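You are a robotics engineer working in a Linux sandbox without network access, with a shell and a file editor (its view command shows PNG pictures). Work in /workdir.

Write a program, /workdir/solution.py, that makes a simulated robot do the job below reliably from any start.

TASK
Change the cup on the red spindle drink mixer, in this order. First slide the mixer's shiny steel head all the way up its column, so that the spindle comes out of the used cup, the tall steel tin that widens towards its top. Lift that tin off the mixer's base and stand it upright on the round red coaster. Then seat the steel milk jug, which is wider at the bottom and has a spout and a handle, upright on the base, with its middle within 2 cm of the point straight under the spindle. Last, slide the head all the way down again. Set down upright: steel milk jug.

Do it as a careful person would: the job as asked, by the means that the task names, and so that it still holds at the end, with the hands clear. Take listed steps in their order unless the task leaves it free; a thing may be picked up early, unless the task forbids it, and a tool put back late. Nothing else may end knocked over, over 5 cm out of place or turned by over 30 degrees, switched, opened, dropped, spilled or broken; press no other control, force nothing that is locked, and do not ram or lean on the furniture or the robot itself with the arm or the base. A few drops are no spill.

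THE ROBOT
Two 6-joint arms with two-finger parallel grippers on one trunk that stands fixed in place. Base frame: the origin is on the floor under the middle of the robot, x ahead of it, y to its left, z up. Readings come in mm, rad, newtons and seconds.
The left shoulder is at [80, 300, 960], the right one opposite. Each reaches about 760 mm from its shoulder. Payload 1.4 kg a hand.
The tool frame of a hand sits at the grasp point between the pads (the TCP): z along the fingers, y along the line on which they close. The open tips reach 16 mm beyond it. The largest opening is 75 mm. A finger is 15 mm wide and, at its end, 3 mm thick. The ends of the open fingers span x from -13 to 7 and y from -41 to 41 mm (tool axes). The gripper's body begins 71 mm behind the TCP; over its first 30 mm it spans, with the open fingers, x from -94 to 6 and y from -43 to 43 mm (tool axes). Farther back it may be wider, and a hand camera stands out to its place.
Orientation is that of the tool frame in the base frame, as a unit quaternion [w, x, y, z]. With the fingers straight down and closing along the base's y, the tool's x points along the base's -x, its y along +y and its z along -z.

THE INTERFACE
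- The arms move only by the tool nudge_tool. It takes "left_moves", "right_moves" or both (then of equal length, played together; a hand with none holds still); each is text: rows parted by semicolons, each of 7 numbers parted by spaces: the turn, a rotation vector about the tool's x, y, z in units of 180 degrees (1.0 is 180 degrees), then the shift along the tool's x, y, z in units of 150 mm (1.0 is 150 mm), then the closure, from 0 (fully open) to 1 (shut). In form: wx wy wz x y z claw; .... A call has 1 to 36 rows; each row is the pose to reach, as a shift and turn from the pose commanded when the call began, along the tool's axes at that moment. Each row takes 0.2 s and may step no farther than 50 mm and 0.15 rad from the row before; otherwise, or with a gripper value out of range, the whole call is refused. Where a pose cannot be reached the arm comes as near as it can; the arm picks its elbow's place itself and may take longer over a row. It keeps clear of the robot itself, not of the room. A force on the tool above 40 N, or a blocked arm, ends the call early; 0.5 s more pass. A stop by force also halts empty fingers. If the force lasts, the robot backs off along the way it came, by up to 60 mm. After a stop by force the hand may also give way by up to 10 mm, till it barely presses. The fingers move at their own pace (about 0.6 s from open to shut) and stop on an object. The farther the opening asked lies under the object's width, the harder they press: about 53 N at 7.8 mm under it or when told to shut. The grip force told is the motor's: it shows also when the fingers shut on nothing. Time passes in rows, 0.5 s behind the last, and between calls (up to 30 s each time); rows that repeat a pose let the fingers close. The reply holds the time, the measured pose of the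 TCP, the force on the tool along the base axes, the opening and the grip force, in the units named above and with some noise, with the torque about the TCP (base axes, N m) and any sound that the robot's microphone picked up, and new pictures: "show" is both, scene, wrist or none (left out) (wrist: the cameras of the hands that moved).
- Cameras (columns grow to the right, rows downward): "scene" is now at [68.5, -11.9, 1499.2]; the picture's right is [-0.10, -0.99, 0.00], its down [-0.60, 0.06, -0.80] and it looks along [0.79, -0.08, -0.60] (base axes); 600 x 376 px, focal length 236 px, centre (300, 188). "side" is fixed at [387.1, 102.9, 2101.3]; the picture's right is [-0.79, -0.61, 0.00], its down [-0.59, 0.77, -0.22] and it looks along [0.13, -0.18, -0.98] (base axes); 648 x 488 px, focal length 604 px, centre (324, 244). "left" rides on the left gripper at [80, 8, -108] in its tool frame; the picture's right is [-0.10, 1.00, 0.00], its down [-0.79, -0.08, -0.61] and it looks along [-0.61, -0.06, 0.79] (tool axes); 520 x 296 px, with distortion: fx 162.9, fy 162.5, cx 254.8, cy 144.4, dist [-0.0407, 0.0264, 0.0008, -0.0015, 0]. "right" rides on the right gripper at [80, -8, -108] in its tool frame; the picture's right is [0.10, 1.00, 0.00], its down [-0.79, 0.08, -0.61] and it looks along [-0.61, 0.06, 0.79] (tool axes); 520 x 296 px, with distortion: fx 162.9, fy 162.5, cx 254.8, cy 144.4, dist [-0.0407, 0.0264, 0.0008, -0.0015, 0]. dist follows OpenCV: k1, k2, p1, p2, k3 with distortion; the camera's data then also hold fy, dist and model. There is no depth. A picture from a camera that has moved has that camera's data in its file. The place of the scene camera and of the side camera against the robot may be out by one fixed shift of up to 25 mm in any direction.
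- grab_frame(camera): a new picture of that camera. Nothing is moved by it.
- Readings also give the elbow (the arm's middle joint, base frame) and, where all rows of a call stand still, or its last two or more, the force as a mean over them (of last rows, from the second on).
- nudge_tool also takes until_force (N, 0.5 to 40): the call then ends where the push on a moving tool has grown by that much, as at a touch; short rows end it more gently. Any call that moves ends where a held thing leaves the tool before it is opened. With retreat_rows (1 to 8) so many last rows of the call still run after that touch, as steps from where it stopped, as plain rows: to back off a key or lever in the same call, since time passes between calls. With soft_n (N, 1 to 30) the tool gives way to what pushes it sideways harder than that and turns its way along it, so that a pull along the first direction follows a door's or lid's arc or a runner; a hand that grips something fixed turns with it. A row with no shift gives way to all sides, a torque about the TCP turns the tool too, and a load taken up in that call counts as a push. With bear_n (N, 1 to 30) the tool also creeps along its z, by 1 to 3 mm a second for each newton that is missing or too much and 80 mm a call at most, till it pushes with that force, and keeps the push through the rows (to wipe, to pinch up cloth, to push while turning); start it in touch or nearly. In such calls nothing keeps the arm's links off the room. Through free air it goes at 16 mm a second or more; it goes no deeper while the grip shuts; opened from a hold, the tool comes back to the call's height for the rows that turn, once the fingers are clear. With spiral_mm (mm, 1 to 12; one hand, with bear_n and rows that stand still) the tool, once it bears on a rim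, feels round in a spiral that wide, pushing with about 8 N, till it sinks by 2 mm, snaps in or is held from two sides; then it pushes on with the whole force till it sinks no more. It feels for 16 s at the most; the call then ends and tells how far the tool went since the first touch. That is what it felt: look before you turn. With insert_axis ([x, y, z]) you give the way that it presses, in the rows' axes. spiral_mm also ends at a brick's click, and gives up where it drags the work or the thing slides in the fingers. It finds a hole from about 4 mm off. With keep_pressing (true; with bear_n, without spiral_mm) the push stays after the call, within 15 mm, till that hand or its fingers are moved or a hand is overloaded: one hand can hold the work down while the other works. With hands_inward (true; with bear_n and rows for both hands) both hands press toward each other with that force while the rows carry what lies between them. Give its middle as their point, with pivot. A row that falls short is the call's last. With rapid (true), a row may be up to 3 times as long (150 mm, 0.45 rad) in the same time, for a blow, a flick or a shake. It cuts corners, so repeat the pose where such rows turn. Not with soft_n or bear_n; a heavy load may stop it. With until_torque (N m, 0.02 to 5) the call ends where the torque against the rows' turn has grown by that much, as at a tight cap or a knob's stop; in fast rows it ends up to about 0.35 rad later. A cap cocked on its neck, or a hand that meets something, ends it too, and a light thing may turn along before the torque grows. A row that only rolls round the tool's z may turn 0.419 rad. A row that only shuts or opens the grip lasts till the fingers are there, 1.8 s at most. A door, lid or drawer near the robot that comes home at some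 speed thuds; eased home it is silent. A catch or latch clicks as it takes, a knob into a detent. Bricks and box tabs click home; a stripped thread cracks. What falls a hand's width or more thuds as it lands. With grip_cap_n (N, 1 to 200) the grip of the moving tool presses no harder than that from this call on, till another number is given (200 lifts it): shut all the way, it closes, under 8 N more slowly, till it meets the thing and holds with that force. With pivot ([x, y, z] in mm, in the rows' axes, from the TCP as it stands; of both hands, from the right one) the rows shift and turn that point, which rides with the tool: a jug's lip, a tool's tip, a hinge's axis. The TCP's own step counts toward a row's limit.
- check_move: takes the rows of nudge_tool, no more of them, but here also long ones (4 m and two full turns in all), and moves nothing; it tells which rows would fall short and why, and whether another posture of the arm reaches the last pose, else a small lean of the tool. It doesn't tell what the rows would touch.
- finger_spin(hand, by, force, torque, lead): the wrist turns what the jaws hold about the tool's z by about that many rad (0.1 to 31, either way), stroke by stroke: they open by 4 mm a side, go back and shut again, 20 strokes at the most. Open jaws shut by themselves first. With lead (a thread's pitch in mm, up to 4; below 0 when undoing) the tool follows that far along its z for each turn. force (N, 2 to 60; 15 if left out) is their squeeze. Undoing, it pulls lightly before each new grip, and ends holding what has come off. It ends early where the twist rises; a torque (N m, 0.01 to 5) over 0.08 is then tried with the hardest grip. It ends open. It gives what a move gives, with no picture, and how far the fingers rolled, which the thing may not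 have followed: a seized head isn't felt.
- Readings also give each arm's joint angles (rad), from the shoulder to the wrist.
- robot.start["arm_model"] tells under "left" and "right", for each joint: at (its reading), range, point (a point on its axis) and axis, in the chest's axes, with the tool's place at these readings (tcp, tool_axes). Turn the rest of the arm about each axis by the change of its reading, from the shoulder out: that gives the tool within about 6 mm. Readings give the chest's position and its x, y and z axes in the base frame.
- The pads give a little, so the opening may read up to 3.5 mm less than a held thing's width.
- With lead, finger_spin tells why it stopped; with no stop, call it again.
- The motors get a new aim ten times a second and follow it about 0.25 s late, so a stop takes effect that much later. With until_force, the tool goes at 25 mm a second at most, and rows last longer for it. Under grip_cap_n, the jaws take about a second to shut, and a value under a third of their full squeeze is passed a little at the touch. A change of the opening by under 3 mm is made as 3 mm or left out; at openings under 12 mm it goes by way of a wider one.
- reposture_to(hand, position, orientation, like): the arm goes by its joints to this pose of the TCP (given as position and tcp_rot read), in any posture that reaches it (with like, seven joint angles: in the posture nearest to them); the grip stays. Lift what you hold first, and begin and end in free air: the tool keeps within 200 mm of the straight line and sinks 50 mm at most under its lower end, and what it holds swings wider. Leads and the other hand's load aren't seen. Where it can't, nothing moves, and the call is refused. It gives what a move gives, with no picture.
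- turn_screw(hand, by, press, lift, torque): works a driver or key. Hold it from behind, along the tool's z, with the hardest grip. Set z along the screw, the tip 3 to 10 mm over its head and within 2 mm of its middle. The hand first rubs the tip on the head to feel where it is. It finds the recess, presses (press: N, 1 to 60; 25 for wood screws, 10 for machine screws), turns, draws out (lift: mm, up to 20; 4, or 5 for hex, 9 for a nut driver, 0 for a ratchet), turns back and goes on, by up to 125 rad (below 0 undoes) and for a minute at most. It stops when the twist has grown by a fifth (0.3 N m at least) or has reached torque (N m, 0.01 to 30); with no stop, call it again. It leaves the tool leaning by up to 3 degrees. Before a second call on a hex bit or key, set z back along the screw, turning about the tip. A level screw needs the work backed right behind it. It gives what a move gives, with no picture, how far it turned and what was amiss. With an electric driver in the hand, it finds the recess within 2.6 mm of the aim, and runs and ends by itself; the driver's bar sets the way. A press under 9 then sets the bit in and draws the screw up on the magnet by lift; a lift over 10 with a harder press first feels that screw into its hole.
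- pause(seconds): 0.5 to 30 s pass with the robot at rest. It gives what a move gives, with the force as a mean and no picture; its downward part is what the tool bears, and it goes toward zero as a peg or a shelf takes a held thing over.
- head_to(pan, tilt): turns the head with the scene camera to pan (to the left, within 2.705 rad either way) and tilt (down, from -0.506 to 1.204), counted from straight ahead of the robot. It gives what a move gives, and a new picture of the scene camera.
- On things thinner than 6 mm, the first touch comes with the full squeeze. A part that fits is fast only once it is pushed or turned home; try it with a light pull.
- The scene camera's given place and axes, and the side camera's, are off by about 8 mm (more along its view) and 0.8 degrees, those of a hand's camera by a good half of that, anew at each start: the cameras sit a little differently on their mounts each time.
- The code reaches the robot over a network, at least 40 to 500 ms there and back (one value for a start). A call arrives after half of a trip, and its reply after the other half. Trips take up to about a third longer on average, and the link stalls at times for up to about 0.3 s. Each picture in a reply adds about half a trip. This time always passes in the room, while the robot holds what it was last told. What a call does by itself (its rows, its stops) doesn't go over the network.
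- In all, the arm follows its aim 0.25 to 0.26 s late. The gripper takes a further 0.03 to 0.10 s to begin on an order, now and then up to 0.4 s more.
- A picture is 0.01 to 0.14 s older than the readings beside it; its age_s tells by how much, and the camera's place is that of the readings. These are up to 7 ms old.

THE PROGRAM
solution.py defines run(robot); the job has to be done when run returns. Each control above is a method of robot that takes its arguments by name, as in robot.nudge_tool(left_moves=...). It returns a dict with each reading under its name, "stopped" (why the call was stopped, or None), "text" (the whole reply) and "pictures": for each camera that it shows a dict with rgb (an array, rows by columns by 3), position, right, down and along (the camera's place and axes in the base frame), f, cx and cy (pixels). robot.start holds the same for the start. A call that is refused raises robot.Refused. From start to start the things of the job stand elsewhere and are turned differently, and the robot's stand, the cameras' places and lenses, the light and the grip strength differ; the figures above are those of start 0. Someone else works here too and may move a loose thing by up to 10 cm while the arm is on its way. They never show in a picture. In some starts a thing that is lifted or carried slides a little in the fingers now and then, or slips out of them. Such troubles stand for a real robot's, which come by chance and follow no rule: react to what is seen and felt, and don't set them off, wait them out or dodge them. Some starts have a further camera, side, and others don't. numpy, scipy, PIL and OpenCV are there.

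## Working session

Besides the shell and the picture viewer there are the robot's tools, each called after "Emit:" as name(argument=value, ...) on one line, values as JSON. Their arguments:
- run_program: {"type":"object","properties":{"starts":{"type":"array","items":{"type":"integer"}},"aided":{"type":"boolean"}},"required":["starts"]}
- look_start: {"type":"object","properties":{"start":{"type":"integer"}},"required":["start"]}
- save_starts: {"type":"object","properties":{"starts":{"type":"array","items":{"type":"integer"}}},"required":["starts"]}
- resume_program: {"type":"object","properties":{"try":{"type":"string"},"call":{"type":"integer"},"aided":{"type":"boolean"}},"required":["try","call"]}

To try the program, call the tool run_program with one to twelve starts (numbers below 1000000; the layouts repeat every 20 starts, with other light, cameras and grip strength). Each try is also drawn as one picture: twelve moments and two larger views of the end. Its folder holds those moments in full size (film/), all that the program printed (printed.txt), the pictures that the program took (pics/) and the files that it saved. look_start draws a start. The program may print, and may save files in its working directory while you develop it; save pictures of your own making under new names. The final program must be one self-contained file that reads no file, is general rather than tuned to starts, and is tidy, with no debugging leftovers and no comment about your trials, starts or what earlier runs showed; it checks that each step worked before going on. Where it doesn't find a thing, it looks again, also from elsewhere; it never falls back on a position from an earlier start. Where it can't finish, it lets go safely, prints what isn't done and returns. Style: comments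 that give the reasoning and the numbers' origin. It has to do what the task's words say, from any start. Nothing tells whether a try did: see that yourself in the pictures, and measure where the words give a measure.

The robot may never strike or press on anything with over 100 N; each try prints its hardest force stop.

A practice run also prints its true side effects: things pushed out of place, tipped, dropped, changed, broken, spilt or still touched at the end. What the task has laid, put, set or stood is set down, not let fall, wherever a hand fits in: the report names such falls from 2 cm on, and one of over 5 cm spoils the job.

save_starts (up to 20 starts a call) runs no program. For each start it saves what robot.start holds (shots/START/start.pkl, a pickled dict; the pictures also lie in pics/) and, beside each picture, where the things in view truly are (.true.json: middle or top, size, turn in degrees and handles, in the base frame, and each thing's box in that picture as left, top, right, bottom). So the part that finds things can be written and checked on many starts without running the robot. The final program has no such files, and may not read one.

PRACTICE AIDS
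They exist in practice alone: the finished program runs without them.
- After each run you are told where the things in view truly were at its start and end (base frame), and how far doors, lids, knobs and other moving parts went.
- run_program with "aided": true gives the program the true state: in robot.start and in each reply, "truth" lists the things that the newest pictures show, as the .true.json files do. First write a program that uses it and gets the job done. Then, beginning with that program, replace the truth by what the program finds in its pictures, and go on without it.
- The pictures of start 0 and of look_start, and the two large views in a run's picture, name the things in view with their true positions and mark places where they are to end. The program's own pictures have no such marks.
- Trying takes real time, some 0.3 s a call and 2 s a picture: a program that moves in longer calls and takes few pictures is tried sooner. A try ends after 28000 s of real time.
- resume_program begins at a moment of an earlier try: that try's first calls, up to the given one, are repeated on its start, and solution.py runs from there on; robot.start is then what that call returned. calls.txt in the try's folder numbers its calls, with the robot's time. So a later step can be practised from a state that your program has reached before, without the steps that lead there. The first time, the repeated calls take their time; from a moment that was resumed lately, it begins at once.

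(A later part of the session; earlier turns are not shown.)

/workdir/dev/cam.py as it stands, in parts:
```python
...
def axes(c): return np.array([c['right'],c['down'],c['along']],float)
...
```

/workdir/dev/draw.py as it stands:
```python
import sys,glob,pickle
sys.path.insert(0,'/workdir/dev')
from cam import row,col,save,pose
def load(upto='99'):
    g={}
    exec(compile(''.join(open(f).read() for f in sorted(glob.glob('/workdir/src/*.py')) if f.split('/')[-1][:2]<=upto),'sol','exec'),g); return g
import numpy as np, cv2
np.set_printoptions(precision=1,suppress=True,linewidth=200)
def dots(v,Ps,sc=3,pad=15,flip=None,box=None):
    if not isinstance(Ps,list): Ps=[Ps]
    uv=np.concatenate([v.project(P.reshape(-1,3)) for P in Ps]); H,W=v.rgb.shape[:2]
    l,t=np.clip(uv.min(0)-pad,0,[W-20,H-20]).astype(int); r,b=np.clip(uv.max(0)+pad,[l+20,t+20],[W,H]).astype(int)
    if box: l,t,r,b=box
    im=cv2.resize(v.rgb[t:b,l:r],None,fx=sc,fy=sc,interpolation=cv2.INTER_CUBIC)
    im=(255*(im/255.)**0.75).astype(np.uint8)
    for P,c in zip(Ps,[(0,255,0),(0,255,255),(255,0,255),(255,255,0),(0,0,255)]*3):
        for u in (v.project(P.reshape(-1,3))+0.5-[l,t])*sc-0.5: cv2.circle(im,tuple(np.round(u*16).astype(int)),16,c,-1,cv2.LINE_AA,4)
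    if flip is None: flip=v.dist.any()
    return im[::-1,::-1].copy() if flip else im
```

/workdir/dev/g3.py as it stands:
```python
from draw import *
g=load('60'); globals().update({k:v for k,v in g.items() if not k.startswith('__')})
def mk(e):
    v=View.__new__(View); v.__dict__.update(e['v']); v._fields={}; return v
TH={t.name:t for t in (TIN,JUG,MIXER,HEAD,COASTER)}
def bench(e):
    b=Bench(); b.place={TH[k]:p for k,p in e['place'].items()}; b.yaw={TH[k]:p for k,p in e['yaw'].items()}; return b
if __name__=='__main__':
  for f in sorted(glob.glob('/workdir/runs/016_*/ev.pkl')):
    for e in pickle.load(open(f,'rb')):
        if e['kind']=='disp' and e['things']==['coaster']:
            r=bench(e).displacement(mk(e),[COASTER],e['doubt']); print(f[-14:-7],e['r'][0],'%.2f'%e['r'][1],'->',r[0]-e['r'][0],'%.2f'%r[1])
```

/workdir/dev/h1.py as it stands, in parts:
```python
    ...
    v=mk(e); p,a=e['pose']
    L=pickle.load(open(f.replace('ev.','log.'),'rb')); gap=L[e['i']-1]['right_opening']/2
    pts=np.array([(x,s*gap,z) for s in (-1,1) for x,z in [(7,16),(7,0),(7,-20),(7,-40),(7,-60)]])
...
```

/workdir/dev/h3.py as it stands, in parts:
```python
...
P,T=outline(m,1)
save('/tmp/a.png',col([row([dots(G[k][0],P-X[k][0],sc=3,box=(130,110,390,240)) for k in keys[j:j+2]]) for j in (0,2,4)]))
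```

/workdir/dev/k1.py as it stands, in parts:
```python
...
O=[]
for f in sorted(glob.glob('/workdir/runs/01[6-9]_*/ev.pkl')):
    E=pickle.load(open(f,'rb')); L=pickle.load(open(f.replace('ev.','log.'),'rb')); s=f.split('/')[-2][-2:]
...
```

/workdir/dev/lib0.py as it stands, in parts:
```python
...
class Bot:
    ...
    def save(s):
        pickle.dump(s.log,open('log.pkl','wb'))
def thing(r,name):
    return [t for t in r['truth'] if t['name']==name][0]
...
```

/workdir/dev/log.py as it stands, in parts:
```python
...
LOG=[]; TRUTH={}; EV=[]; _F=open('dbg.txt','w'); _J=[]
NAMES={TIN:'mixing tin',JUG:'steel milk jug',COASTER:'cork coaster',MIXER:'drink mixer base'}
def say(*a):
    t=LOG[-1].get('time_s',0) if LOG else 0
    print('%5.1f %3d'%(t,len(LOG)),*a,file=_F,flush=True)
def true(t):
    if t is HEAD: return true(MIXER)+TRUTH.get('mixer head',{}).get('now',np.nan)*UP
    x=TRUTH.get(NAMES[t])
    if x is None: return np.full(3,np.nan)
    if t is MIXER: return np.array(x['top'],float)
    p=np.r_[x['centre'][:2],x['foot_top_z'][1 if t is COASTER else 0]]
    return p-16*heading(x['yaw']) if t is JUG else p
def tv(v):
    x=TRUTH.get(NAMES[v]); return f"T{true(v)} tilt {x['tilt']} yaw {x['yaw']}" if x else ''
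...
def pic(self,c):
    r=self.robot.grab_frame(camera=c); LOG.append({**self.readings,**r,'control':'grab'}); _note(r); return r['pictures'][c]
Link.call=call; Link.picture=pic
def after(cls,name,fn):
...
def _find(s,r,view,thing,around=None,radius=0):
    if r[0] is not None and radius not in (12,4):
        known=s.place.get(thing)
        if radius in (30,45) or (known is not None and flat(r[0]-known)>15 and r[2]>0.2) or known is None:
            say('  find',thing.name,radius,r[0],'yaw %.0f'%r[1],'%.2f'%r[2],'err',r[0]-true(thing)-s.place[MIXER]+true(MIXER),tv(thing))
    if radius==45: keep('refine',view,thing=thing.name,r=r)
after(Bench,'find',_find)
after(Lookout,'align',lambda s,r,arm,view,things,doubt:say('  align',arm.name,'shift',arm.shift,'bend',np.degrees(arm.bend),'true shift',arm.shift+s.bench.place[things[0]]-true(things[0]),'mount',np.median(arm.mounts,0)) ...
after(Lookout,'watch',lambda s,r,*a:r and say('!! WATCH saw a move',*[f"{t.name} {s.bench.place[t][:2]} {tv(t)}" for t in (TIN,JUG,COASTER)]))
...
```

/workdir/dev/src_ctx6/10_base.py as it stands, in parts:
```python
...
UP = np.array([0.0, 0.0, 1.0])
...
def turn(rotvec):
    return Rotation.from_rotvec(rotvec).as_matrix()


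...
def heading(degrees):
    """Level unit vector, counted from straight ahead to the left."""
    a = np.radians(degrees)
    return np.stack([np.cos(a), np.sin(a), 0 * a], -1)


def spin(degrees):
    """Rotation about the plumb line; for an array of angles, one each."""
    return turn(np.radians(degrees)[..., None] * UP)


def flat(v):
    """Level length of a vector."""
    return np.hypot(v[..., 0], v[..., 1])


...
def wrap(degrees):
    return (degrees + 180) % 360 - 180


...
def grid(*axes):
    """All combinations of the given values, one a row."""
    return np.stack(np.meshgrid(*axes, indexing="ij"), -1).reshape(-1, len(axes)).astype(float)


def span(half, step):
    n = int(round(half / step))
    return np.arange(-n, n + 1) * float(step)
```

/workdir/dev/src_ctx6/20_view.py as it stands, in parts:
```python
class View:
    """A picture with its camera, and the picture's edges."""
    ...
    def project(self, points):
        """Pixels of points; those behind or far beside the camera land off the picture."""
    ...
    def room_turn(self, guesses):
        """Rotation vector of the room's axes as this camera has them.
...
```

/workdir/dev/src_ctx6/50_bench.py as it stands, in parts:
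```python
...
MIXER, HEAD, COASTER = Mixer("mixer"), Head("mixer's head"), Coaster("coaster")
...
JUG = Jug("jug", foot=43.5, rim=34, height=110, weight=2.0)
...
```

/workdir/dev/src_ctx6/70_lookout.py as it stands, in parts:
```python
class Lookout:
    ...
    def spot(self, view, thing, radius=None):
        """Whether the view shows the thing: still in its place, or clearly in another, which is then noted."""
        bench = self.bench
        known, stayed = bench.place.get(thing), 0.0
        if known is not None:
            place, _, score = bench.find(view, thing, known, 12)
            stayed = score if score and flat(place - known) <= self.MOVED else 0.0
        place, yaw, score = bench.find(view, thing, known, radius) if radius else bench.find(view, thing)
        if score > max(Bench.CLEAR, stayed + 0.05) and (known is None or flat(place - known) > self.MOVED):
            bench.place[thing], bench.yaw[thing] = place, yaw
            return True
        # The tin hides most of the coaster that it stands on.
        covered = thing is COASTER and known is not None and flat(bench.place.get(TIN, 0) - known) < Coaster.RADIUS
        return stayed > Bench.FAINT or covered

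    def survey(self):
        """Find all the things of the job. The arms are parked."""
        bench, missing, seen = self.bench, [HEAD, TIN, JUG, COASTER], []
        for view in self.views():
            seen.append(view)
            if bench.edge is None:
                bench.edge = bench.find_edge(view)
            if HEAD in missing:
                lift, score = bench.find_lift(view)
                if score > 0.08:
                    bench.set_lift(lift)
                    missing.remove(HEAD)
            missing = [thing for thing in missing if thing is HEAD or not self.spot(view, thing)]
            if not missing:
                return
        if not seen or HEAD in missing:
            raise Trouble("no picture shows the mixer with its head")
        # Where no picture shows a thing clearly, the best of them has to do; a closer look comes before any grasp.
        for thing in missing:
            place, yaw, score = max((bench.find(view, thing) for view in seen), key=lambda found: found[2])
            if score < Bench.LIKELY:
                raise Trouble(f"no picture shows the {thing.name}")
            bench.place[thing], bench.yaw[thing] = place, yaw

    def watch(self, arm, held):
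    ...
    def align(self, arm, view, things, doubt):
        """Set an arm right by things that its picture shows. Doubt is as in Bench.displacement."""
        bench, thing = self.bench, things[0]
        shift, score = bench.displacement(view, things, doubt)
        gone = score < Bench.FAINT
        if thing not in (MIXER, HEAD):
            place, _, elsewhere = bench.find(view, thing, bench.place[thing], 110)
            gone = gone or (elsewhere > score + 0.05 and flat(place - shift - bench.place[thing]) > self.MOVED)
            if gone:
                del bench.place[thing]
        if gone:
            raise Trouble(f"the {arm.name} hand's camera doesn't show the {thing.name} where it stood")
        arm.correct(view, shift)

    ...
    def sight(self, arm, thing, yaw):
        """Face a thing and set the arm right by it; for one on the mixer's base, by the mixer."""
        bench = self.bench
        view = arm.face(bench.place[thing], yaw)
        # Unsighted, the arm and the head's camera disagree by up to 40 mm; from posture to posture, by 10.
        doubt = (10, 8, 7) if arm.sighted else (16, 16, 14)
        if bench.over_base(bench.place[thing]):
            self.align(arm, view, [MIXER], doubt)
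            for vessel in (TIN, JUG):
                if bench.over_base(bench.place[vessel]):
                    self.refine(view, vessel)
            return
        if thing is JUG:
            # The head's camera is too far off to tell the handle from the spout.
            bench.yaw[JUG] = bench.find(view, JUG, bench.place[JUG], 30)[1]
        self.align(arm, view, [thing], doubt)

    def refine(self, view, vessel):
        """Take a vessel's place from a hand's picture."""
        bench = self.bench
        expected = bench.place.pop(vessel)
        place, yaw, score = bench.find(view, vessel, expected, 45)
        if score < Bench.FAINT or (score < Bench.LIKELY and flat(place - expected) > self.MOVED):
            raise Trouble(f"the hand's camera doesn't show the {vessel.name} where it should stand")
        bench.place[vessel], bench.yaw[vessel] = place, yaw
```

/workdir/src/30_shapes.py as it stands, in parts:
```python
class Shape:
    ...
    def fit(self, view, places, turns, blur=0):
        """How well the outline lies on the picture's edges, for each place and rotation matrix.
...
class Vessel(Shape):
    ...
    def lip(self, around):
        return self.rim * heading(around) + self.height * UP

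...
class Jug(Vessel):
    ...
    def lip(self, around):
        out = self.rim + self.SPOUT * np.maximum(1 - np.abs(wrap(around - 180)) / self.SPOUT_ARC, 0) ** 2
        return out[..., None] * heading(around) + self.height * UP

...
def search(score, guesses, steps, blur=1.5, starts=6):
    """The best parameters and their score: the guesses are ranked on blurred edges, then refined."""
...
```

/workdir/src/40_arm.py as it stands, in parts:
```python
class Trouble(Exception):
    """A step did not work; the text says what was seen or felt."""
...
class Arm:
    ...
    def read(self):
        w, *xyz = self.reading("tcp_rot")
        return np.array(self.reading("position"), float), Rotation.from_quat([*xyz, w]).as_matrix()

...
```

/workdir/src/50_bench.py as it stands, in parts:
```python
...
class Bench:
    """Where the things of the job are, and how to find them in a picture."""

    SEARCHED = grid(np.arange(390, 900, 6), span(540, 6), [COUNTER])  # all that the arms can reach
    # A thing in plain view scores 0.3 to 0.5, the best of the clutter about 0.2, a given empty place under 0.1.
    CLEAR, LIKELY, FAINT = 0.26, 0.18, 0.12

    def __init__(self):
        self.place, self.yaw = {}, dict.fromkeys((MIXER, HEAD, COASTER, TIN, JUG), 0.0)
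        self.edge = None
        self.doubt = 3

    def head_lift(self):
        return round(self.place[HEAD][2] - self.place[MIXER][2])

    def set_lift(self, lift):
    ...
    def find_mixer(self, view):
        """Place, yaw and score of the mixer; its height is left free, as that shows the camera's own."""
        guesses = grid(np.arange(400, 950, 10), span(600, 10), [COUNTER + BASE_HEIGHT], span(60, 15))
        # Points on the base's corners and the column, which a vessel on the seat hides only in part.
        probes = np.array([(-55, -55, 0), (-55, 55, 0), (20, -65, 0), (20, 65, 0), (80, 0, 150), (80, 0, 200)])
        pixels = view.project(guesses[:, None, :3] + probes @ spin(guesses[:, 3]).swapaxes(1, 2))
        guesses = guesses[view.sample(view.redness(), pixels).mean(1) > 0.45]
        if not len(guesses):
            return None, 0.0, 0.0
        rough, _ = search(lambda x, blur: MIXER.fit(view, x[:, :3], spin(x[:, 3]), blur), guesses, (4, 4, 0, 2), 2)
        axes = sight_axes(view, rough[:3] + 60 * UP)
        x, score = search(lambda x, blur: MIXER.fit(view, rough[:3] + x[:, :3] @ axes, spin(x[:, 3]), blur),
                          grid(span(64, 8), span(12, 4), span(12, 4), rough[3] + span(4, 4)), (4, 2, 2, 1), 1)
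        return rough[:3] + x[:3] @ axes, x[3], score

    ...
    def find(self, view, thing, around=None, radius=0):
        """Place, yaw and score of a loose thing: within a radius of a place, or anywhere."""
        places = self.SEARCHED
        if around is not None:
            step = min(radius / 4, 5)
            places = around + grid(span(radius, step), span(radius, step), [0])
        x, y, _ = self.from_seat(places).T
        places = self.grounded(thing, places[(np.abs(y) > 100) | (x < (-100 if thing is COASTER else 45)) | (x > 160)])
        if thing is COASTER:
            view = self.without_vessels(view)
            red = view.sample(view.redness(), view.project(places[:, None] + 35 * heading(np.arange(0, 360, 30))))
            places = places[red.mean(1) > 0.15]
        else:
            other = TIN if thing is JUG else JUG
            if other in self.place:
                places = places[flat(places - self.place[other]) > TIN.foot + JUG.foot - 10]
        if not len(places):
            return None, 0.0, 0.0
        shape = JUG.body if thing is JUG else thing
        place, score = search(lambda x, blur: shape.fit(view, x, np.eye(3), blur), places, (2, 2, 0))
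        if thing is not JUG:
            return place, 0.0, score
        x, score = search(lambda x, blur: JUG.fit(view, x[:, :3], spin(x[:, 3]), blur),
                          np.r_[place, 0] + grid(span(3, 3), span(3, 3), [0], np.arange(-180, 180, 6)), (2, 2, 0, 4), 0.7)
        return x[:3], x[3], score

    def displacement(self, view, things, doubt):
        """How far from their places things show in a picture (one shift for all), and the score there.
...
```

```bash
cd /workdir; python3 dev/g2.py 019 | cut -c1-170 | tail -32; python3 - <<'E'
import re,glob
n=0;bad=[]
for f in sorted(glob.glob('runs/01[6-9]_*/dbg.txt')):
    for l in open(f):
        m=re.search(r'^ *([\d.]+) +\d+ +find jug (\d+) .*?yaw (-?\d+) ([\d.]+) .*tilt (\d+) yaw (-?[\d.]+)',l)
        if m and m[2] in('30','45'):
            n+=1; e=(float(m[3])-float(m[6])+180)%360-180
            if abs(e)>20: bad.append((f[14:16],m[1],m[2],'true',m[6],'err',e,m[4]))
print(n,len(bad)); [print(*b) for b in bad]
E
```

```text
9_start85 r -1 25 10.0 goal [  4.    4.   -2.   -1.  -12.5  77. ] [26.1  2.2] 13 [-4.5 -5.4] [ -1.4 -14.4]
9_start85 r -1 25 10.0 goal [  1.    1.5  -5.5   1.5  -2.  -36. ] [4.5 4.2] 2 [19.8 -0.8] [10.3 -0.2]
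9_start86 r -1 25 10.0 goal [  7.5  -0.2  -6.    0.5 -10.5 -13. ] [26.1  0.7] 12 [ 4.2 -4.2] [-4.7 -7.3]
9_start86 r -1 25 10.0 goal [  2.5  -0.8   0.5  -1.8  -2.5 -40. ] [ 7. -4.] 5 [7.8 1. ] [-1.5  2.3]
9_start87 r -1 25 10.0 goal [  5.    0.8  -5.   -0.2 -11.  -23. ] [24.5  0.4] 11 [-1.8 -3.1] [-11.1  -4.6]
9_start88 r -1 25 10.0 goal [  4.    2.5  -3.    0.8  -6.5 -37. ] [15.5  3.9] 4 [ 0.2 -5. ] [-9.2 -4.2]
9_start89 r -1 25 0.0 goal [  1.5   4.5 -11.    1.5  -8.5 -30. ] [16.5  7.1] 7 [-5.9 -4.4] [-15.3  -4.7]
9_start90 r -1 25 0.0 goal [  2.    2.   -5.    0.2 -10.  -31. ] [19.7  2.4] 10 [-3.  -1.1] [-12.4  -1.3]
9_start93 r -1 25 0.0 goal [  6.    2.5  -9.   -1.   -9.5 -24. ] [22.9  0.7] 14 [ -0.6 -12.1] [ -9.9 -13.4]
9_start93 r -1 25 10.0 goal [  8.5   5.   -4.5  -2.5 -10.5 -94. ] [27.2  0.5] 12 [ 4.1 -3.3] [9.6 4.4]
9_start95 r -1 25 10.0 goal [  0.5  -2.   -5.   -0.8 -10.5 -61. ] [19.1 -3.4] 9 [ 3.6 -1.3] [-4.6  3.2]
9_start85 r 1 25 0.0 goal [  5.   -1.   -3.5  -0.5  -9.  -14. ] [20.9 -1.9] 8 [4.1 3.1] [-2.5  9.9]
9_start95 r 1 20 10.0 goal [  4.   -4.2  -4.5   1.2  -4.  -21. ] [11.1 -2.1] 3 [-2.4  1.1] [-8.1  8.6]
tin
9_start84 l 1 20 0.0 goal [-0.5  1.5 -2.5 -0.5 -2.5  0. ] [4.8 0.4] 3 [ 1.1 -7.7] [0. 0.]
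9_start85 l 1 35 0.0 goal [-8.   3.2 -3.   0.5 -1.5  0. ] [-4.8  4.3] 3 [ 7.6 -1.4] [ 8. -1.]
9_start86 l 1 45 0.0 goal [ 6.5  2.8 -1.  -1.2  0.5  0. ] [5.4 0.3] 2 [10.  -8.7] [10.  0.]
9_start87 l 1 45 -10.0 goal [ 1.5 -2.8 -0.5 -1.5 -2.   0. ] [ 5.7 -6. ] 2 [ 2.6 -3.2] [0.8 1.2]
9_start88 l 1 45 20.0 goal [ 2.5  6.5 -1.  -2.2  1.   0. ] [0.4 1.8] 3 [7.7 1.9] [4.8 1.5]
9_start89 l 1 35 0.0 goal [ 4.5  3.8 -2.   1.   0.5  0. ] [3.4 5.9] 1 [ 3.6 -2. ] [2. 1.]
9_start90 l 1 45 -10.0 goal [-11.    2.2  -3.5   1.2  -2.5   0. ] [-5.7  4.8] 2 [-1.1 -1.9] [-1.4 -3.3]
9_start93 l 1 45 -10.0 goal [ 4.   2.5  2.   1.2 -2.   0. ] [8.3 5.1] 2 [1.6 2. ] [ 2.3 -1.6]
9_start95 l 1 45 -10.0 goal [-8.  -0.5  2.  -1.5 -3.   0. ] [-1.6 -3.7] 3 [-1.3 -3.2] [-2.  -0.3]
9_start84 r -1 25 30.0 stop [-0.5  0.2 -1.  -2.2 -0.5  0. ] [ 0.6 -4.5] 2 [6.3 1. ] None
9_start86 r -1 25 40.0 stop [ 2.5 -3.2 -4.   0.  -2.5  0. ] [ 7.8 -3.2] 2 [-1.6 -6.5] None
9_start87 r -1 35 30.0 stop [-1.5 -5.   3.   0.5 -2.5  0. ] [ 3.8 -3.9] 3 [ 2.5 -3.7] None
9_start88 r -1 25 30.0 stop [ 3.5  1.5 -0.5  1.  -4.5  0. ] [13.   3.6] 5 [ 3.3 -4.2] None
9_start85 r 1 35 30.0 stop [ 0.5  1.5 -2.5 -0.8 -1.   0. ] [ 2.6 -0.2] 1 [6.5 3.2] None
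9_start89 r 1 35 40.0 stop [-2.5  1.8  1.5  0.8 -6.   0. ] [10.3  3.5] 10 [13.2 11.1] None
9_start90 r 1 35 30.0 stop [-8.5  1.2  2.  -1.  -2.   0. ] [-4.3 -0.9] 3 [3.3 9.7] None
9_start93 r 1 25 30.0 stop [10.5  2.5 -6.5  0.  -9.5  0. ] [30.6  2.5] 10 [4.6 2. ] None
9_start95 r 1 25 30.0 stop [-3.5 -1.8 -2.5  1.2 -1.   0. ] [-1.4  0.8] 1 [7.8 3.6] None
171 11
63 304.2 30 true 0.0 err -154.0 0.39
74 406.6 45 true -20.0 err 79.0 0.19
84 252.2 30 true 0.0 err -171.0 0.32
85 360.5 30 true -33.0 err 110.0 0.38
85 578.1 45 true -37.0 err -139.0 0.32
85 645.8 45 true -36.0 err -142.0 0.33
89 328.9 30 true 0.0 err -179.0 0.38
90 275.1 30 true 0.0 err -177.0 0.41
93 370.6 45 true -52.0 err -136.0 0.27
95 311.4 30 true -29.0 err 29.0 0.38
95 378.1 45 true -51.0 err -138.0 0.22
```

```bash
cd /workdir; cat > dev/y1.py <<'E'
from g3 import *
# jug yaw profiles in every hand view where the jug stands in sight
def truej(T):
    x=T['steel milk jug']; return np.r_[x['centre'][:2],x['foot_top_z'][0]]-16*heading(x['yaw']),x['yaw'],x['tilt']
D=[]
for f in sorted(glob.glob('/workdir/runs/01[6-9]_*/ev.pkl')):
    E=pickle.load(open(f,'rb')); L=pickle.load(open(f.replace('ev.','log.'),'rb')); s=f.split('/')[-2][-2:]; seen=set()
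    for e in E:
        if not ((e['kind']=='disp' and (e['things']==['jug'] or not e['v']['dist'].any())) or (e['kind']=='refine' and e['thing']=='jug')): continue
        if 'steel milk jug' not in e['T'] or 'mixer' not in e['place']: continue
        p,y,t=truej(e['T']); fr=e['place']['mixer']-np.array(e['T']['drink mixer base']['top'])
        if e['kind']=='refine': pl=e['r'][0]
        elif e['things']==['jug']: pl=e['place']['jug']+e['r'][0]
        else: continue
        if t==0: D.append(dict(s=s,t=L[e['i']-1]['time_s'],kind=e['kind'],v=e['v'],p=pl,y=y,doubt=e.get('doubt')))
pickle.dump(D,open('/tmp/jug.pkl','wb')); print(len(D))
E
python3 dev/y1.py; cat > dev/y2.py <<'E'
from g3 import *
D=pickle.load(open('/tmp/jug.pkl','rb')); Y=np.arange(-180,180,6.); off=grid(span(2,2),span(2,2),[0])
ims=[]; M=[]
for d in D:
    v=mk(d); x=grid(range(9),Y); pr=JUG.fit(v,d['p']+off[x[:,0].astype(int)],spin(x[:,1]),0.7).reshape(9,-1).max(0)
    near=np.abs(wrap(Y-d['y']))<20; far=np.abs(wrap(Y-d['y']))>35; m=pr[near].max()-pr[far].max(); M.append(m)
    if m<0.003:
        w=Y[far][pr[far].argmax()]; print(d['s'],d['t'],d['kind'],d['doubt'],d['y'],w,'%.3f'%m)
        if len(ims)<12:
            P=[d['p']+np.vstack([JUG.HANDLE,JUG.lip(np.arange(150,211,10.))])@spin(a).T for a in (d['y'],w)]
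            c=v.project(d['p']+55*UP).astype(int); h=int(90*163/np.linalg.norm(d['p']+55*UP-v.eye)); 
            im=dots(v,P,sc=3,box=(max(c[0]-h,0),max(c[1]-h,0),c[0]+h,c[1]+h)); ims.append(cv2.resize(im,(400,400)))
print(np.percentile(M,[2,5,10,25,50,75]).round(3).tolist())
save('/tmp/a.png',col([row(ims[k:k+4]) for k in range(0,len(ims),4)]))
E
python3 dev/y2.py
```

```text
219
63 304.2 disp (10, 8, 7) 0.0 -150.0 -0.009
69 438.7 disp (4, 5, 4) -33.0 6.0 -0.001
74 244.7 disp (10, 8, 7) 0.0 174.0 0.001
74 357.8 disp (10, 8, 7) 0.0 -138.0 0.001
74 362.4 disp (4, 5, 4) 0.0 72.0 0.003
76 363.6 refine None -51.0 30.0 -0.006
81 335.3 disp (4, 5, 4) 0.0 -120.0 -0.023
85 360.5 disp (10, 8, 7) -33.0 84.0 -0.012
85 506.1 disp (4, 5, 4) -44.0 24.0 0.001
85 578.1 refine None -37.0 -174.0 -0.007
85 582.8 disp (4, 5, 4) -37.0 174.0 -0.002
85 645.8 refine None -36.0 -174.0 0.002
85 656.6 refine None -36.0 18.0 0.000
85 661.4 disp (4, 5, 4) -36.0 0.0 -0.003
90 275.1 disp (10, 8, 7) 0.0 -150.0 -0.005
95 311.4 disp (10, 8, 7) -29.0 30.0 -0.020
95 326.5 disp (10, 8, 7) -29.0 42.0 -0.001
95 378.1 refine None -51.0 156.0 -0.007
[-0.007, -0.001, 0.007, 0.02, 0.035, 0.048]
```

View /tmp/a.png

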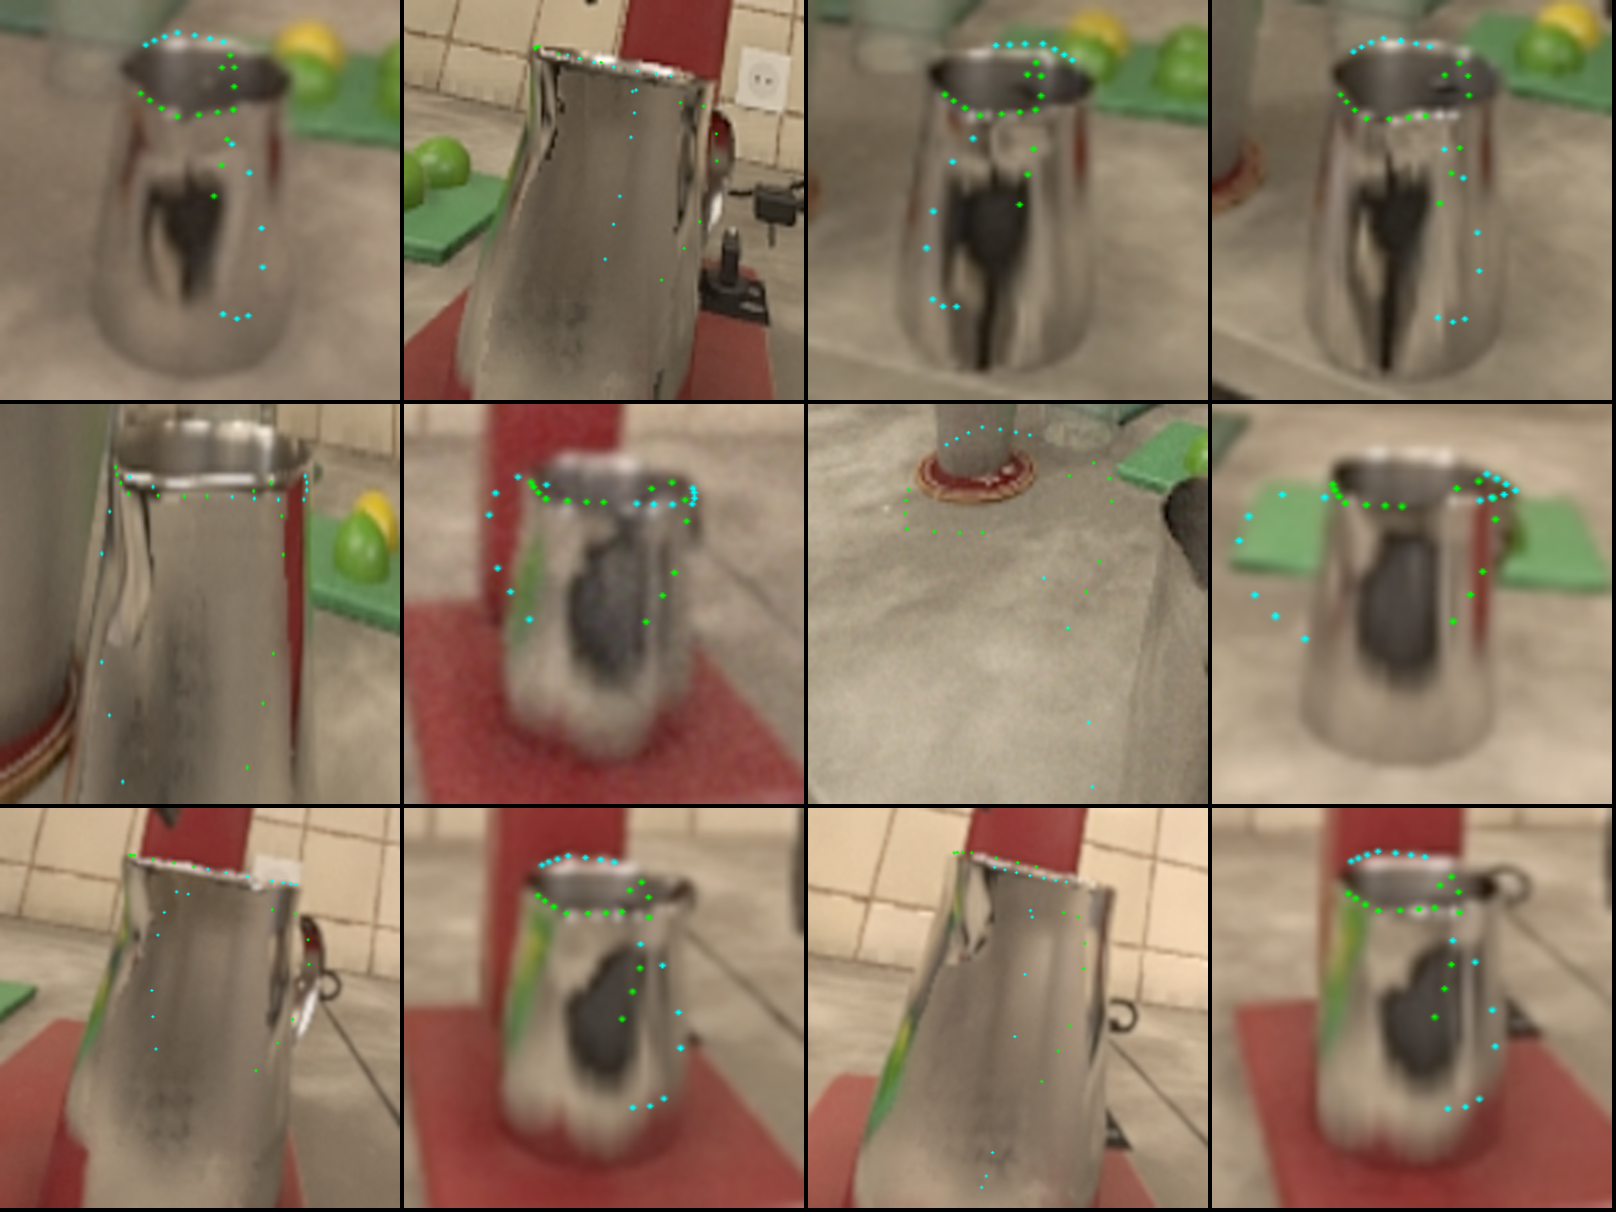

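```bash
cd /workdir; cat > dev/y3.py <<'E'
from g3 import *
Y=np.arange(-180,180,6.); off=grid(span(2,2),span(2,2),[0]); out=[]
for f in sorted(glob.glob('/workdir/runs/01[6-9]_*/log.pkl')):
    L=pickle.load(open(f,'rb')); s=f.split('/')[-2][-2:]; T={}; last=None; b=None
    for r in L:
        for t in r.get('truth') or []: T[t['name']]=t
        if 'scene' not in (r.get('pictures') or {}) or r['control']!='head_to': continue
        if min(r['left_opening'],r['right_opening'])<60: continue
        j=T['steel milk jug']; p=np.r_[j['centre'][:2],j['foot_top_z'][0]]-16*heading(j['yaw'])
        if j['tilt']>1 or (last is not None and np.linalg.norm(p-last)<3): continue
        last=p; v=View(r['pictures']['scene'])
        if b is None:
            lv=v.room_turn(np.radians(grid(*[span(2,2)]*3))); lv=np.eye(3) if lv is None else turn(lv); v.axes=v.axes@lv
            b=Bench(); b.place[MIXER]=np.array(T['drink mixer base']['top'],float); sh=b.displacement(v,[MIXER],(14,10,10))[0]
        else: v.axes=v.axes@lv
        v.eye=v.eye-sh
        pl,y,sc=b.find(v,JUG,p,12)
        x=grid(range(9),Y); pr=JUG.fit(v,pl+off[x[:,0].astype(int)],spin(x[:,1]),0.7).reshape(9,-1).max(0)
        near=np.abs(wrap(Y-j['yaw']))<20; far=np.abs(wrap(Y-j['yaw']))>35
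        out.append(dict(s=s,t=r['time_s'],pr=pr,y=j['yaw'],base=p[2]>910,m=pr[near].max()-pr[far].max(),e=wrap(Y[pr.argmax()]-j['yaw'])))
pickle.dump(out,open('/tmp/headjug.pkl','wb'))
for base in (0,1):
    o=[x for x in out if x['base']==base]; print(base,len(o),np.percentile([x['m'] for x in o],[0,5,10,25,50,75]).round(3).tolist(),np.percentile([abs(x['e']) for x in o],[50,75,90]))
E
time python3 dev/y3.py
```

```text
0 50 [-0.015, 0.003, 0.008, 0.009, 0.021, 0.029] [0.  6.  6.6]
1 42 [-0.006, -0.003, 0.006, 0.01, 0.02, 0.026] [2.  5.5 9. ]
real	1m3.439s
user	1m2.943s
sys	0m0.724s
```

```bash
cd /workdir; python3 - <<'E'
p='src/50_bench.py'; s=open(p).read()
s=s.replace('''        self.edge = None
        self.doubt = 3
''','''        self.edge = None
        self.doubt = 3
        self.belief = np.zeros(len(self.TURNS))  # for each turn of the jug from its noted yaw
''')
s=s.replace('''    CLEAR, LIKELY, FAINT = 0.26, 0.18, 0.12
''','''    CLEAR, LIKELY, FAINT = 0.26, 0.18, 0.12
    TURNS = np.arange(0, 360, 6)
''')
s=s.replace('''"""Place, yaw and score of a loose thing: within''','''"""Place and score of a loose thing: within''')
s=s.replace('''            return None, 0.0, 0.0
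        shape = JUG.body''','''            return None, 0.0
        shape = JUG.body''')
s=s.replace('''            return place, 0.0, score
        x, score = search(lambda x, blur: JUG.fit(view, x[:, :3], spin(x[:, 3]), blur),
                          np.r_[place, 0] + grid(span(3, 3), span(3, 3), [0], np.arange(-180, 180, 6)), (2, 2, 0, 4), 0.7)
        return x[:3], x[3], score
''','''            return place, score
        x, score = search(lambda x, blur: JUG.fit(view, x[:, :3], spin(x[:, 3]), blur),
                          np.r_[place, 0] + grid(span(3, 3), span(3, 3), [0], self.TURNS), (2, 2, 0, 4), 0.7)
        return x[:3], score

    def see_handle(self, view, place):
        """Note which way the jug at this place is turned.

        From before it the body hides the handle, and the spout may pass for
        it. So earlier pictures count too, as much as two good ones (0.03 each)
        at most, and allowing for some 20 degrees that it has turned since.
        """
        x = grid(self.yaw[JUG] + self.TURNS, span(2, 2), span(2, 2), [0])
        scores = JUG.fit(view, place + x[:, 1:], spin(x[:, 0]), 0.7).reshape(len(self.TURNS), -1).max(1)
        drift = 0.01 * (wrap(self.TURNS[:, None] - self.TURNS) / 20) ** 2
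        belief = scores + np.maximum((self.belief - drift).max(1), -0.06)
        best = np.argmax(belief)
        self.yaw[JUG] = wrap(self.yaw[JUG] + self.TURNS[best])
        self.belief = np.roll(belief - belief[best], -best)

    def note(self, view, thing, place):
        self.place[thing] = place
        if thing is JUG:
            self.see_handle(view, place)
''')
open(p,'w').write(s)
p='src/70_lookout.py'; s=open(p).read()
s=s.replace('''            place, _, score = bench.find(view, thing, known, 12)
            stayed = score if score and flat(place - known) <= self.MOVED else 0.0
        place, yaw, score = bench.find(view, thing, known, radius) if radius else bench.find(view, thing)
        if score > max(Bench.CLEAR, stayed + 0.05) and (known is None or flat(place - known) > self.MOVED):
            bench.place[thing], bench.yaw[thing] = place, yaw
            return True
''','''            place, score = bench.find(view, thing, known, 12)
            stayed = score if score and flat(place - known) <= self.MOVED else 0.0
            if thing is JUG and stayed > Bench.CLEAR and not radius:
                bench.see_handle(view, place)
        place, score = bench.find(view, thing, known, radius) if radius else bench.find(view, thing)
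        if score > max(Bench.CLEAR, stayed + 0.05) and (known is None or flat(place - known) > self.MOVED):
            bench.note(view, thing, place)
            return True
''')
s=s.replace('''            place, yaw, score = max((bench.find(view, thing) for view in seen), key=lambda found: found[2])
            if score < Bench.LIKELY:
                raise Trouble(f"no picture shows the {thing.name}")
            bench.place[thing], bench.yaw[thing] = place, yaw
''','''            view, place, score = max(((view, *bench.find(view, thing)) for view in seen), key=lambda found: found[2])
            if score < Bench.LIKELY:
                raise Trouble(f"no picture shows the {thing.name}")
            bench.note(view, thing, place)
''')
s=s.replace("place, _, elsewhere = bench.find","place, elsewhere = bench.find")
s=s.replace('''            # The head's camera is too far off to tell the handle from the spout.
            bench.yaw[JUG] = bench.find(view, JUG, bench.place[JUG], 30)[1]
''','''            place, score = bench.find(view, JUG, bench.place[JUG], 30)
            if score > Bench.LIKELY:
                bench.see_handle(view, place)
''')
s=s.replace("place, yaw, score = bench.find(view, vessel, expected, 45)","place, score = bench.find(view, vessel, expected, 45)")
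s=s.replace('''        bench.place[vessel], bench.yaw[vessel] = place, yaw
''','''        bench.note(view, vessel, place)
''')
open(p,'w').write(s)
p='dev/log.py'; s=open(p).read()
s=s.replace("r[2]>0.2) or known","r[1]>0.2) or known").replace("r[0],'yaw %.0f'%r[1],'%.2f'%r[2],'err'","r[0],'%.2f'%r[1],'err'")
s=s.replace("after(Bench,'find',_find)","after(Bench,'find',_find)\nafter(Bench,'see_handle',lambda s,r,v,p:say('  YAW %.0f'%s.yaw[JUG],'margin %.3f'%-s.belief[7:-6].max(),tv(JUG)))")
open(p,'w').write(s)
E
grep -n "yaw" src/70_lookout.py; dev/build.sh dev/log.py; cat dev/g2.py
```

```text
27:                seat, yaw, score = bench.find_mixer(view)
33:                bench.yaw[MIXER] = bench.yaw[HEAD] = yaw
128:    def sight(self, arm, thing, yaw):
131:        view = arm.face(bench.place[thing], yaw)
from draw import *
import re
g=load('60'); globals().update({k:v for k,v in g.items() if not k.startswith('__')})
num=lambda s:np.array(re.findall(r'-?\d+\.?\d*',s),float)
rows={'jug':[],'tin':[]}
for f in sorted(f for r in sys.argv[1:] for f in glob.glob(f'/workdir/runs/{r}_*/dbg.txt')):
    aim=hang=None
    for l in open(f):
        if 'PLAN' in l: w=l.split(); ves,arm,side,pitch=w[3],w[4],int(w[5]),int(w[6]); yaw=float(w[-1]); stop='None' not in l; aim=None
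        if 'HANG' in l: hang=num(re.search(r'HANG \[([^]]*)\]',l).group(1)); tilt=re.search(r'tilt (\d+)',l).group(1)
        if 'AIM' in l: aim=num(l.split('AIM')[1])[:3]; goal=num(l.split('true goal')[1])[:3]
        if 'let_go' in l and aim is not None:
            T=num(l.split('T[')[1])
            if T[3]>1: continue
            class A: side=-1
            gr=Grasp(A(),JUG if ves=='jug' else TIN,side,pitch); sh=gr.hanging(hang[None])[0][0]
            e=spin(-yaw)@(T[:3]-aim); e2=spin(-yaw)@(T[:3]-goal)
            rows[ves].append((f.split('/')[-2][-9:],arm[0],side,pitch,yaw,'stop' if stop else 'goal',hang,sh[:2],tilt,e[:2],None if stop else e2[:2])); aim=None
for v in rows:
    print(v)
    for r in sorted(rows[v],key=lambda r:(r[5],r[1],r[2])): print(*r)
```

```bash
cd /workdir; cat > dev/r1.py <<'E'
import pickle,sys,glob,numpy as np
from scipy.spatial.transform import Rotation as R
np.set_printoptions(precision=0,suppress=True,linewidth=250,sign=' ')
for d in sorted(glob.glob(f'runs/{sys.argv[1]}_start*'))[:int(sys.argv[2])]:
    L=pickle.load(open(d+'/log.pkl','rb'))
    for h in ('left','right'):
        for k in range(6,len(L)-2):
            if 2<L[k-1][h+'_opening']<14 and 25<L[k][h+'_opening']<30:
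                w,*q=L[k][h+'_tcp_rot']; z=R.from_quat([*q,w]).as_matrix()[:,2]; f=np.r_[z[:2]/np.linalg.norm(z[:2]),0]; B=np.array([f,[-f[1],f[0],0],[0,0,1]])
                def ves(r):
                    j=[t for t in r.get('truth') or [] if t['name'] in('steel milk jug','mixing tin')]
                    return sorted(j,key=lambda t:np.linalg.norm(np.subtract(t['centre'],L[k][h+'_position'])))[0]
                p0=np.array(L[k-2][h+'_position']); v0=np.array(ves(L[k+1])['centre']); out=[]
                def pitch(r):
                    w,*q=r[h+'_tcp_rot']; return -np.degrees(np.arcsin(R.from_quat([*q,w]).as_matrix()[2,2]))
                for r in L[k-5:k+2]:
                    c=r.get('command'); v=ves(r)
                    out.append('H%s c%.0f p%.0f V%s t%d'%(B@(r[h+'_position']-p0),(c[0][2]-r[h+'_position'][2]) if c is not None else 0,pitch(r),B@(v['centre']-v0),v['tilt']))
                print(d[-2:],h[0],v['name'][-3:],' | '.join(out[:-1]).replace('.','').replace('  ',' ').replace('  ',' ').replace('[ ','['))
E
python3 dev/r1.py 019 7
```

```text
84 l tin H[-1 -0 11] c9 p17 V[-6 -0 13] t3 | H[-1 -0 5] c9 p17 V[-6 -0 7] t3 | H[-1 -0 1] c9 p17 V[-5 -0 2] t3 | H[0 0 0] c4 p16 V[-3 -0 2] t4 | H[-0 1 -0] c0 p16 V[-3 -0 2] t4 | H[-0 1 -0] c0 p16 V[0 0 0] t0
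84 r tin H[-0 0 9] c28 p21 V[-7 0 11] t3 | H[-1 0 2] c30 p21 V[-8 0 4] t3 | H[-0 0 -0] c27 p21 V[-7 0 2] t4 | H[0 0 0] c21 p20 V[-6 -0 2] t4 | H[-0 -1 -1] c1 p20 V[-5 1 2] t4 | H[-0 -1 -1] c1 p20 V[0 0 0] t0
84 r jug H[-1 0 11] c29 p21 V[-13 0 20] t9 | H[-1 0 5] c30 p21 V[-11 1 14] t11 | H[-1 0 1] c30 p21 V[-10 1 10] t11 | H[0 0 0] c25 p20 V[-8 2 10] t12 | H[-0 0 -1] c1 p20 V[-8 2 10] t12 | H[0 0 -1] c1 p20 V[0 0 0] t0
85 l tin H[-2 -0 9] c5 p34 V[-10 -1 10] t2 | H[-3 -0 4] c5 p34 V[-11 -1 5] t2 | H[-2 0 0] c4 p34 V[-10 -1 2] t2 | H[0 0 0] c-1 p33 V[-7 -1 2] t3 | H[-0 0 -0] c0 p33 V[-7 -1 2] t3 | H[-0 -0 0] c0 p33 V[0 0 0] t0
85 r tin H[-3 -0 8] c13 p32 V[-7 -1 10] t2 | H[-3 -1 4] c12 p32 V[-7 -1 6] t2 | H[-3 -0 -0] c12 p31 V[-7 -1 1] t2 | H[0 0 0] c7 p31 V[-3 -1 2] t3 | H[-0 1 -0] c0 p31 V[-3 -1 2] t3 | H[0 1 0] c0 p30 V[-0 -1 0] t0
85 r jug H[-1 0 11] c14 p22 V[-5 5 22] t14 | H[-2 0 4] c17 p22 V[-6 4 14] t13 | H[-1 0 0] c15 p22 V[-5 5 11] t14 | H[0 0 0] c10 p21 V[-3 5 11] t14 | H[0 -0 -0] c0 p21 V[-2 4 11] t15 | H[1 -1 1] c-1 p20 V[0 0 0] t0
85 r jug H[-4 0 4] c22 p22 V[-11 -0 11] t8 | H[-3 1 0] c21 p22 V[-10 -0 7] t8 | H[-1 -0 -0] c16 p21 V[-7 0 7] t9 | H[0 0 0] c11 p20 V[-5 1 8] t10 | H[0 0 -1] c1 p20 V[-5 -0 8] t10 | H[0 0 -0] c0 p20 V[0 0 0] t0
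85 r jug H[-0 -0 0] c64 p21 V[-1 -0 3] t3 | H[0 -0 0] c64 p21 V[-1 -0 3] t3 | H[-0 -0 -0] c64 p21 V[-1 -0 2] t2 | H[0 0 0] c59 p21 V[-1 -0 2] t2 | H[-3 3 -2] c2 p22 V[-1 -0 2] t2 | H[-2 2 -2] c2 p21 V[0 0 0] t0
85 r jug H[-1 -0 4] c31 p23 V[-12 -1 13] t9 | H[-0 0 1] c29 p22 V[-11 -1 10] t9 | H[-0 0 -0] c25 p22 V[-10 -0 9] t10 | H[0 0 0] c20 p21 V[-9 -0 10] t11 | H[-0 0 -1] c1 p21 V[-9 -0 10] t11 | H[0 -0 -1] c1 p21 V[0 0 0] t0
86 l tin H[-3 -1 9] c10 p43 V[-8 0 11] t2 | H[-2 -1 4] c10 p43 V[-5 1 5] t2 | H[-2 -0 -0] c9 p43 V[-5 1 1] t2 | H[0 0 0] c4 p42 V[-2 1 1] t2 | H[0 -1 -1] c1 p42 V[-2 1 1] t2 | H[0 -1 -1] c1 p42 V[0 -1 0] t0
86 r tin H[1 0 6] c26 p23 V[-5 0 7] t2 | H[-0 1 0] c27 p23 V[-7 1 1] t1 | H[0 1 0] c22 p23 V[-6 1 1] t2 | H[0 0 0] c17 p22 V[-5 0 1] t3 | H[1 1 -1] c1 p22 V[-4 1 2] t3 | H[1 1 -0] c0 p21 V[0 0 0] t0
86 r jug H[-1 0 8] c33 p22 V[-13 5 18] t11 | H[-1 0 5] c30 p22 V[-12 5 15] t12 | H[-2 0 0] c30 p22 V[-13 5 10] t11 | H[0 0 0] c26 p21 V[-10 5 10] t12 | H[0 0 -1] c1 p21 V[-10 5 10] t12 | H[0 1 -1] c1 p21 V[0 0 0] t0
86 r jug H[-3 -1 4] c31 p23 V[-10 0 9] t5 | H[-3 -0 -0] c31 p23 V[-10 0 5] t5 | H[-1 0 0] c25 p22 V[-7 1 6] t6 | H[0 0 0] c20 p21 V[-5 2 6] t7 | H[-0 -0 -1] c1 p21 V[-5 2 6] t7 | H[-0 -0 -1] c1 p21 V[0 0 0] t0
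87 l tin H[-1 -1 9] c16 p43 V[-3 0 11] t2 | H[-0 -0 5] c15 p43 V[-3 1 7] t2 | H[-0 -0 0] c16 p43 V[-3 1 1] t2 | H[0 0 0] c11 p42 V[-1 2 1] t3 | H[-1 -0 -1] c1 p42 V[-2 1 1] t3 | H[1 -0 0] c-0 p42 V[0 0 0] t0
87 r tin H[-2 0 8] c7 p30 V[-6 2 10] t2 | H[-1 0 5] c5 p30 V[-5 1 7] t3 | H[-2 0 0] c5 p30 V[-5 1 2] t3 | H[0 0 0] c-0 p29 V[-3 1 2] t3 | H[-0 0 0] c-0 p29 V[-3 1 2] t3 | H[0 0 1] c-1 p29 V[1 1 0] t0
87 r jug H[0 -1 10] c31 p19 V[-9 3 20] t11 | H[-0 -0 7] c29 p19 V[-9 3 17] t11 | H[-1 -0 1] c30 p19 V[-10 3 11] t11 | H[0 0 0] c26 p19 V[-8 3 10] t11 | H[0 -1 -1] c1 p19 V[-8 3 10] t12 | H[1 -0 -0] c0 p19 V[0 0 0] t0
88 l tin H[-1 1 9] c18 p46 V[-4 4 10] t3 | H[-1 0 4] c18 p46 V[-4 4 5] t3 | H[-1 0 0] c17 p46 V[-4 4 1] t3 | H[0 0 0] c12 p45 V[-2 4 2] t3 | H[0 1 -0] c0 p45 V[-2 4 2] t3 | H[0 1 -0] c0 p45 V[0 0 0] t0
88 r tin H[-2 1 8] c6 p26 V[-8 2 10] t4 | H[-2 1 3] c6 p26 V[-9 2 6] t4 | H[-2 0 -0] c5 p26 V[-8 3 2] t4 | H[0 0 0] c-1 p25 V[-5 2 3] t5 | H[-0 -0 0] c0 p25 V[-5 2 3] t5 | H[0 0 1] c-1 p25 V[0 0 0] t0
88 r jug H[1 0 10] c32 p26 V[-5 2 15] t5 | H[-0 -0 6] c32 p26 V[-6 1 10] t5 | H[-1 -0 1] c32 p26 V[-7 1 5] t5 | H[0 0 0] c28 p25 V[-5 1 5] t5 | H[-0 0 -1] c1 p26 V[-5 1 5] t5 | H[-0 0 -1] c1 p26 V[0 0 0] t0
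89 l tin H[-1 -1 9] c22 p29 V[-3 -1 9] t1 | H[-2 -1 2] c25 p29 V[-4 -1 2] t1 | H[-0 -1 0] c21 p29 V[-2 -1 1] t1 | H[0 0 0] c16 p28 V[-1 -1 1] t1 | H[-0 -1 -1] c1 p28 V[-1 -1 1] t1 | H[-0 -1 -1] c1 p28 V[0 0 0] t0
89 r tin H[-1 1 3] c22 p29 V[-17 -4 7] t10 | H[-1 0 0] c19 p29 V[-17 -4 5] t11 | H[-0 1 0] c15 p28 V[-15 -3 5] t11 | H[0 0 0] c10 p28 V[-14 -3 5] t12 | H[0 0 -1] c1 p28 V[-14 -3 5] t12 | H[0 0 -0] c0 p28 V[-8 -3 3] t7
89 r jug H[-1 0 10] c18 p21 V[-10 3 16] t7 | H[-1 0 6] c17 p20 V[-9 3 13] t7 | H[-2 -0 -0] c18 p20 V[-10 2 7] t7 | H[0 0 0] c12 p20 V[-7 3 7] t8 | H[-0 -0 -1] c1 p20 V[-7 3 7] t8 | H[-0 -0 -1] c1 p20 V[0 0 0] t0
90 l tin H[-0 -0 8] c16 p45 V[-4 -1 9] t2 | H[0 -1 3] c16 p45 V[-4 -1 4] t2 | H[1 -0 0] c14 p45 V[-3 -1 1] t2 | H[0 0 0] c9 p44 V[-3 -1 1] t3 | H[-0 -0 -0] c0 p44 V[-3 -1 1] t3 | H[-0 -0 -0] c0 p44 V[0 0 0] t0
90 r tin H[1 -0 5] c22 p34 V[-4 -0 7] t3 | H[0 0 4] c18 p34 V[-4 -0 6] t3 | H[-0 0 -0] c18 p34 V[-4 -0 2] t3 | H[0 0 0] c13 p33 V[-4 -0 2] t3 | H[-0 1 -0] c0 p33 V[-4 -0 2] t3 | H[-0 1 0] c-0 p33 V[-0 -1 0] t0
90 r jug H[-2 -0 8] c15 p23 V[-10 2 16] t9 | H[-3 0 3] c15 p23 V[-10 2 11] t9 | H[-2 -0 0] c13 p23 V[-9 2 9] t10 | H[0 0 0] c8 p22 V[-6 2 9] t11 | H[-0 -1 -0] c0 p22 V[-6 2 9] t11 | H[0 -0 1] c-1 p21 V[0 0 0] t0
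```

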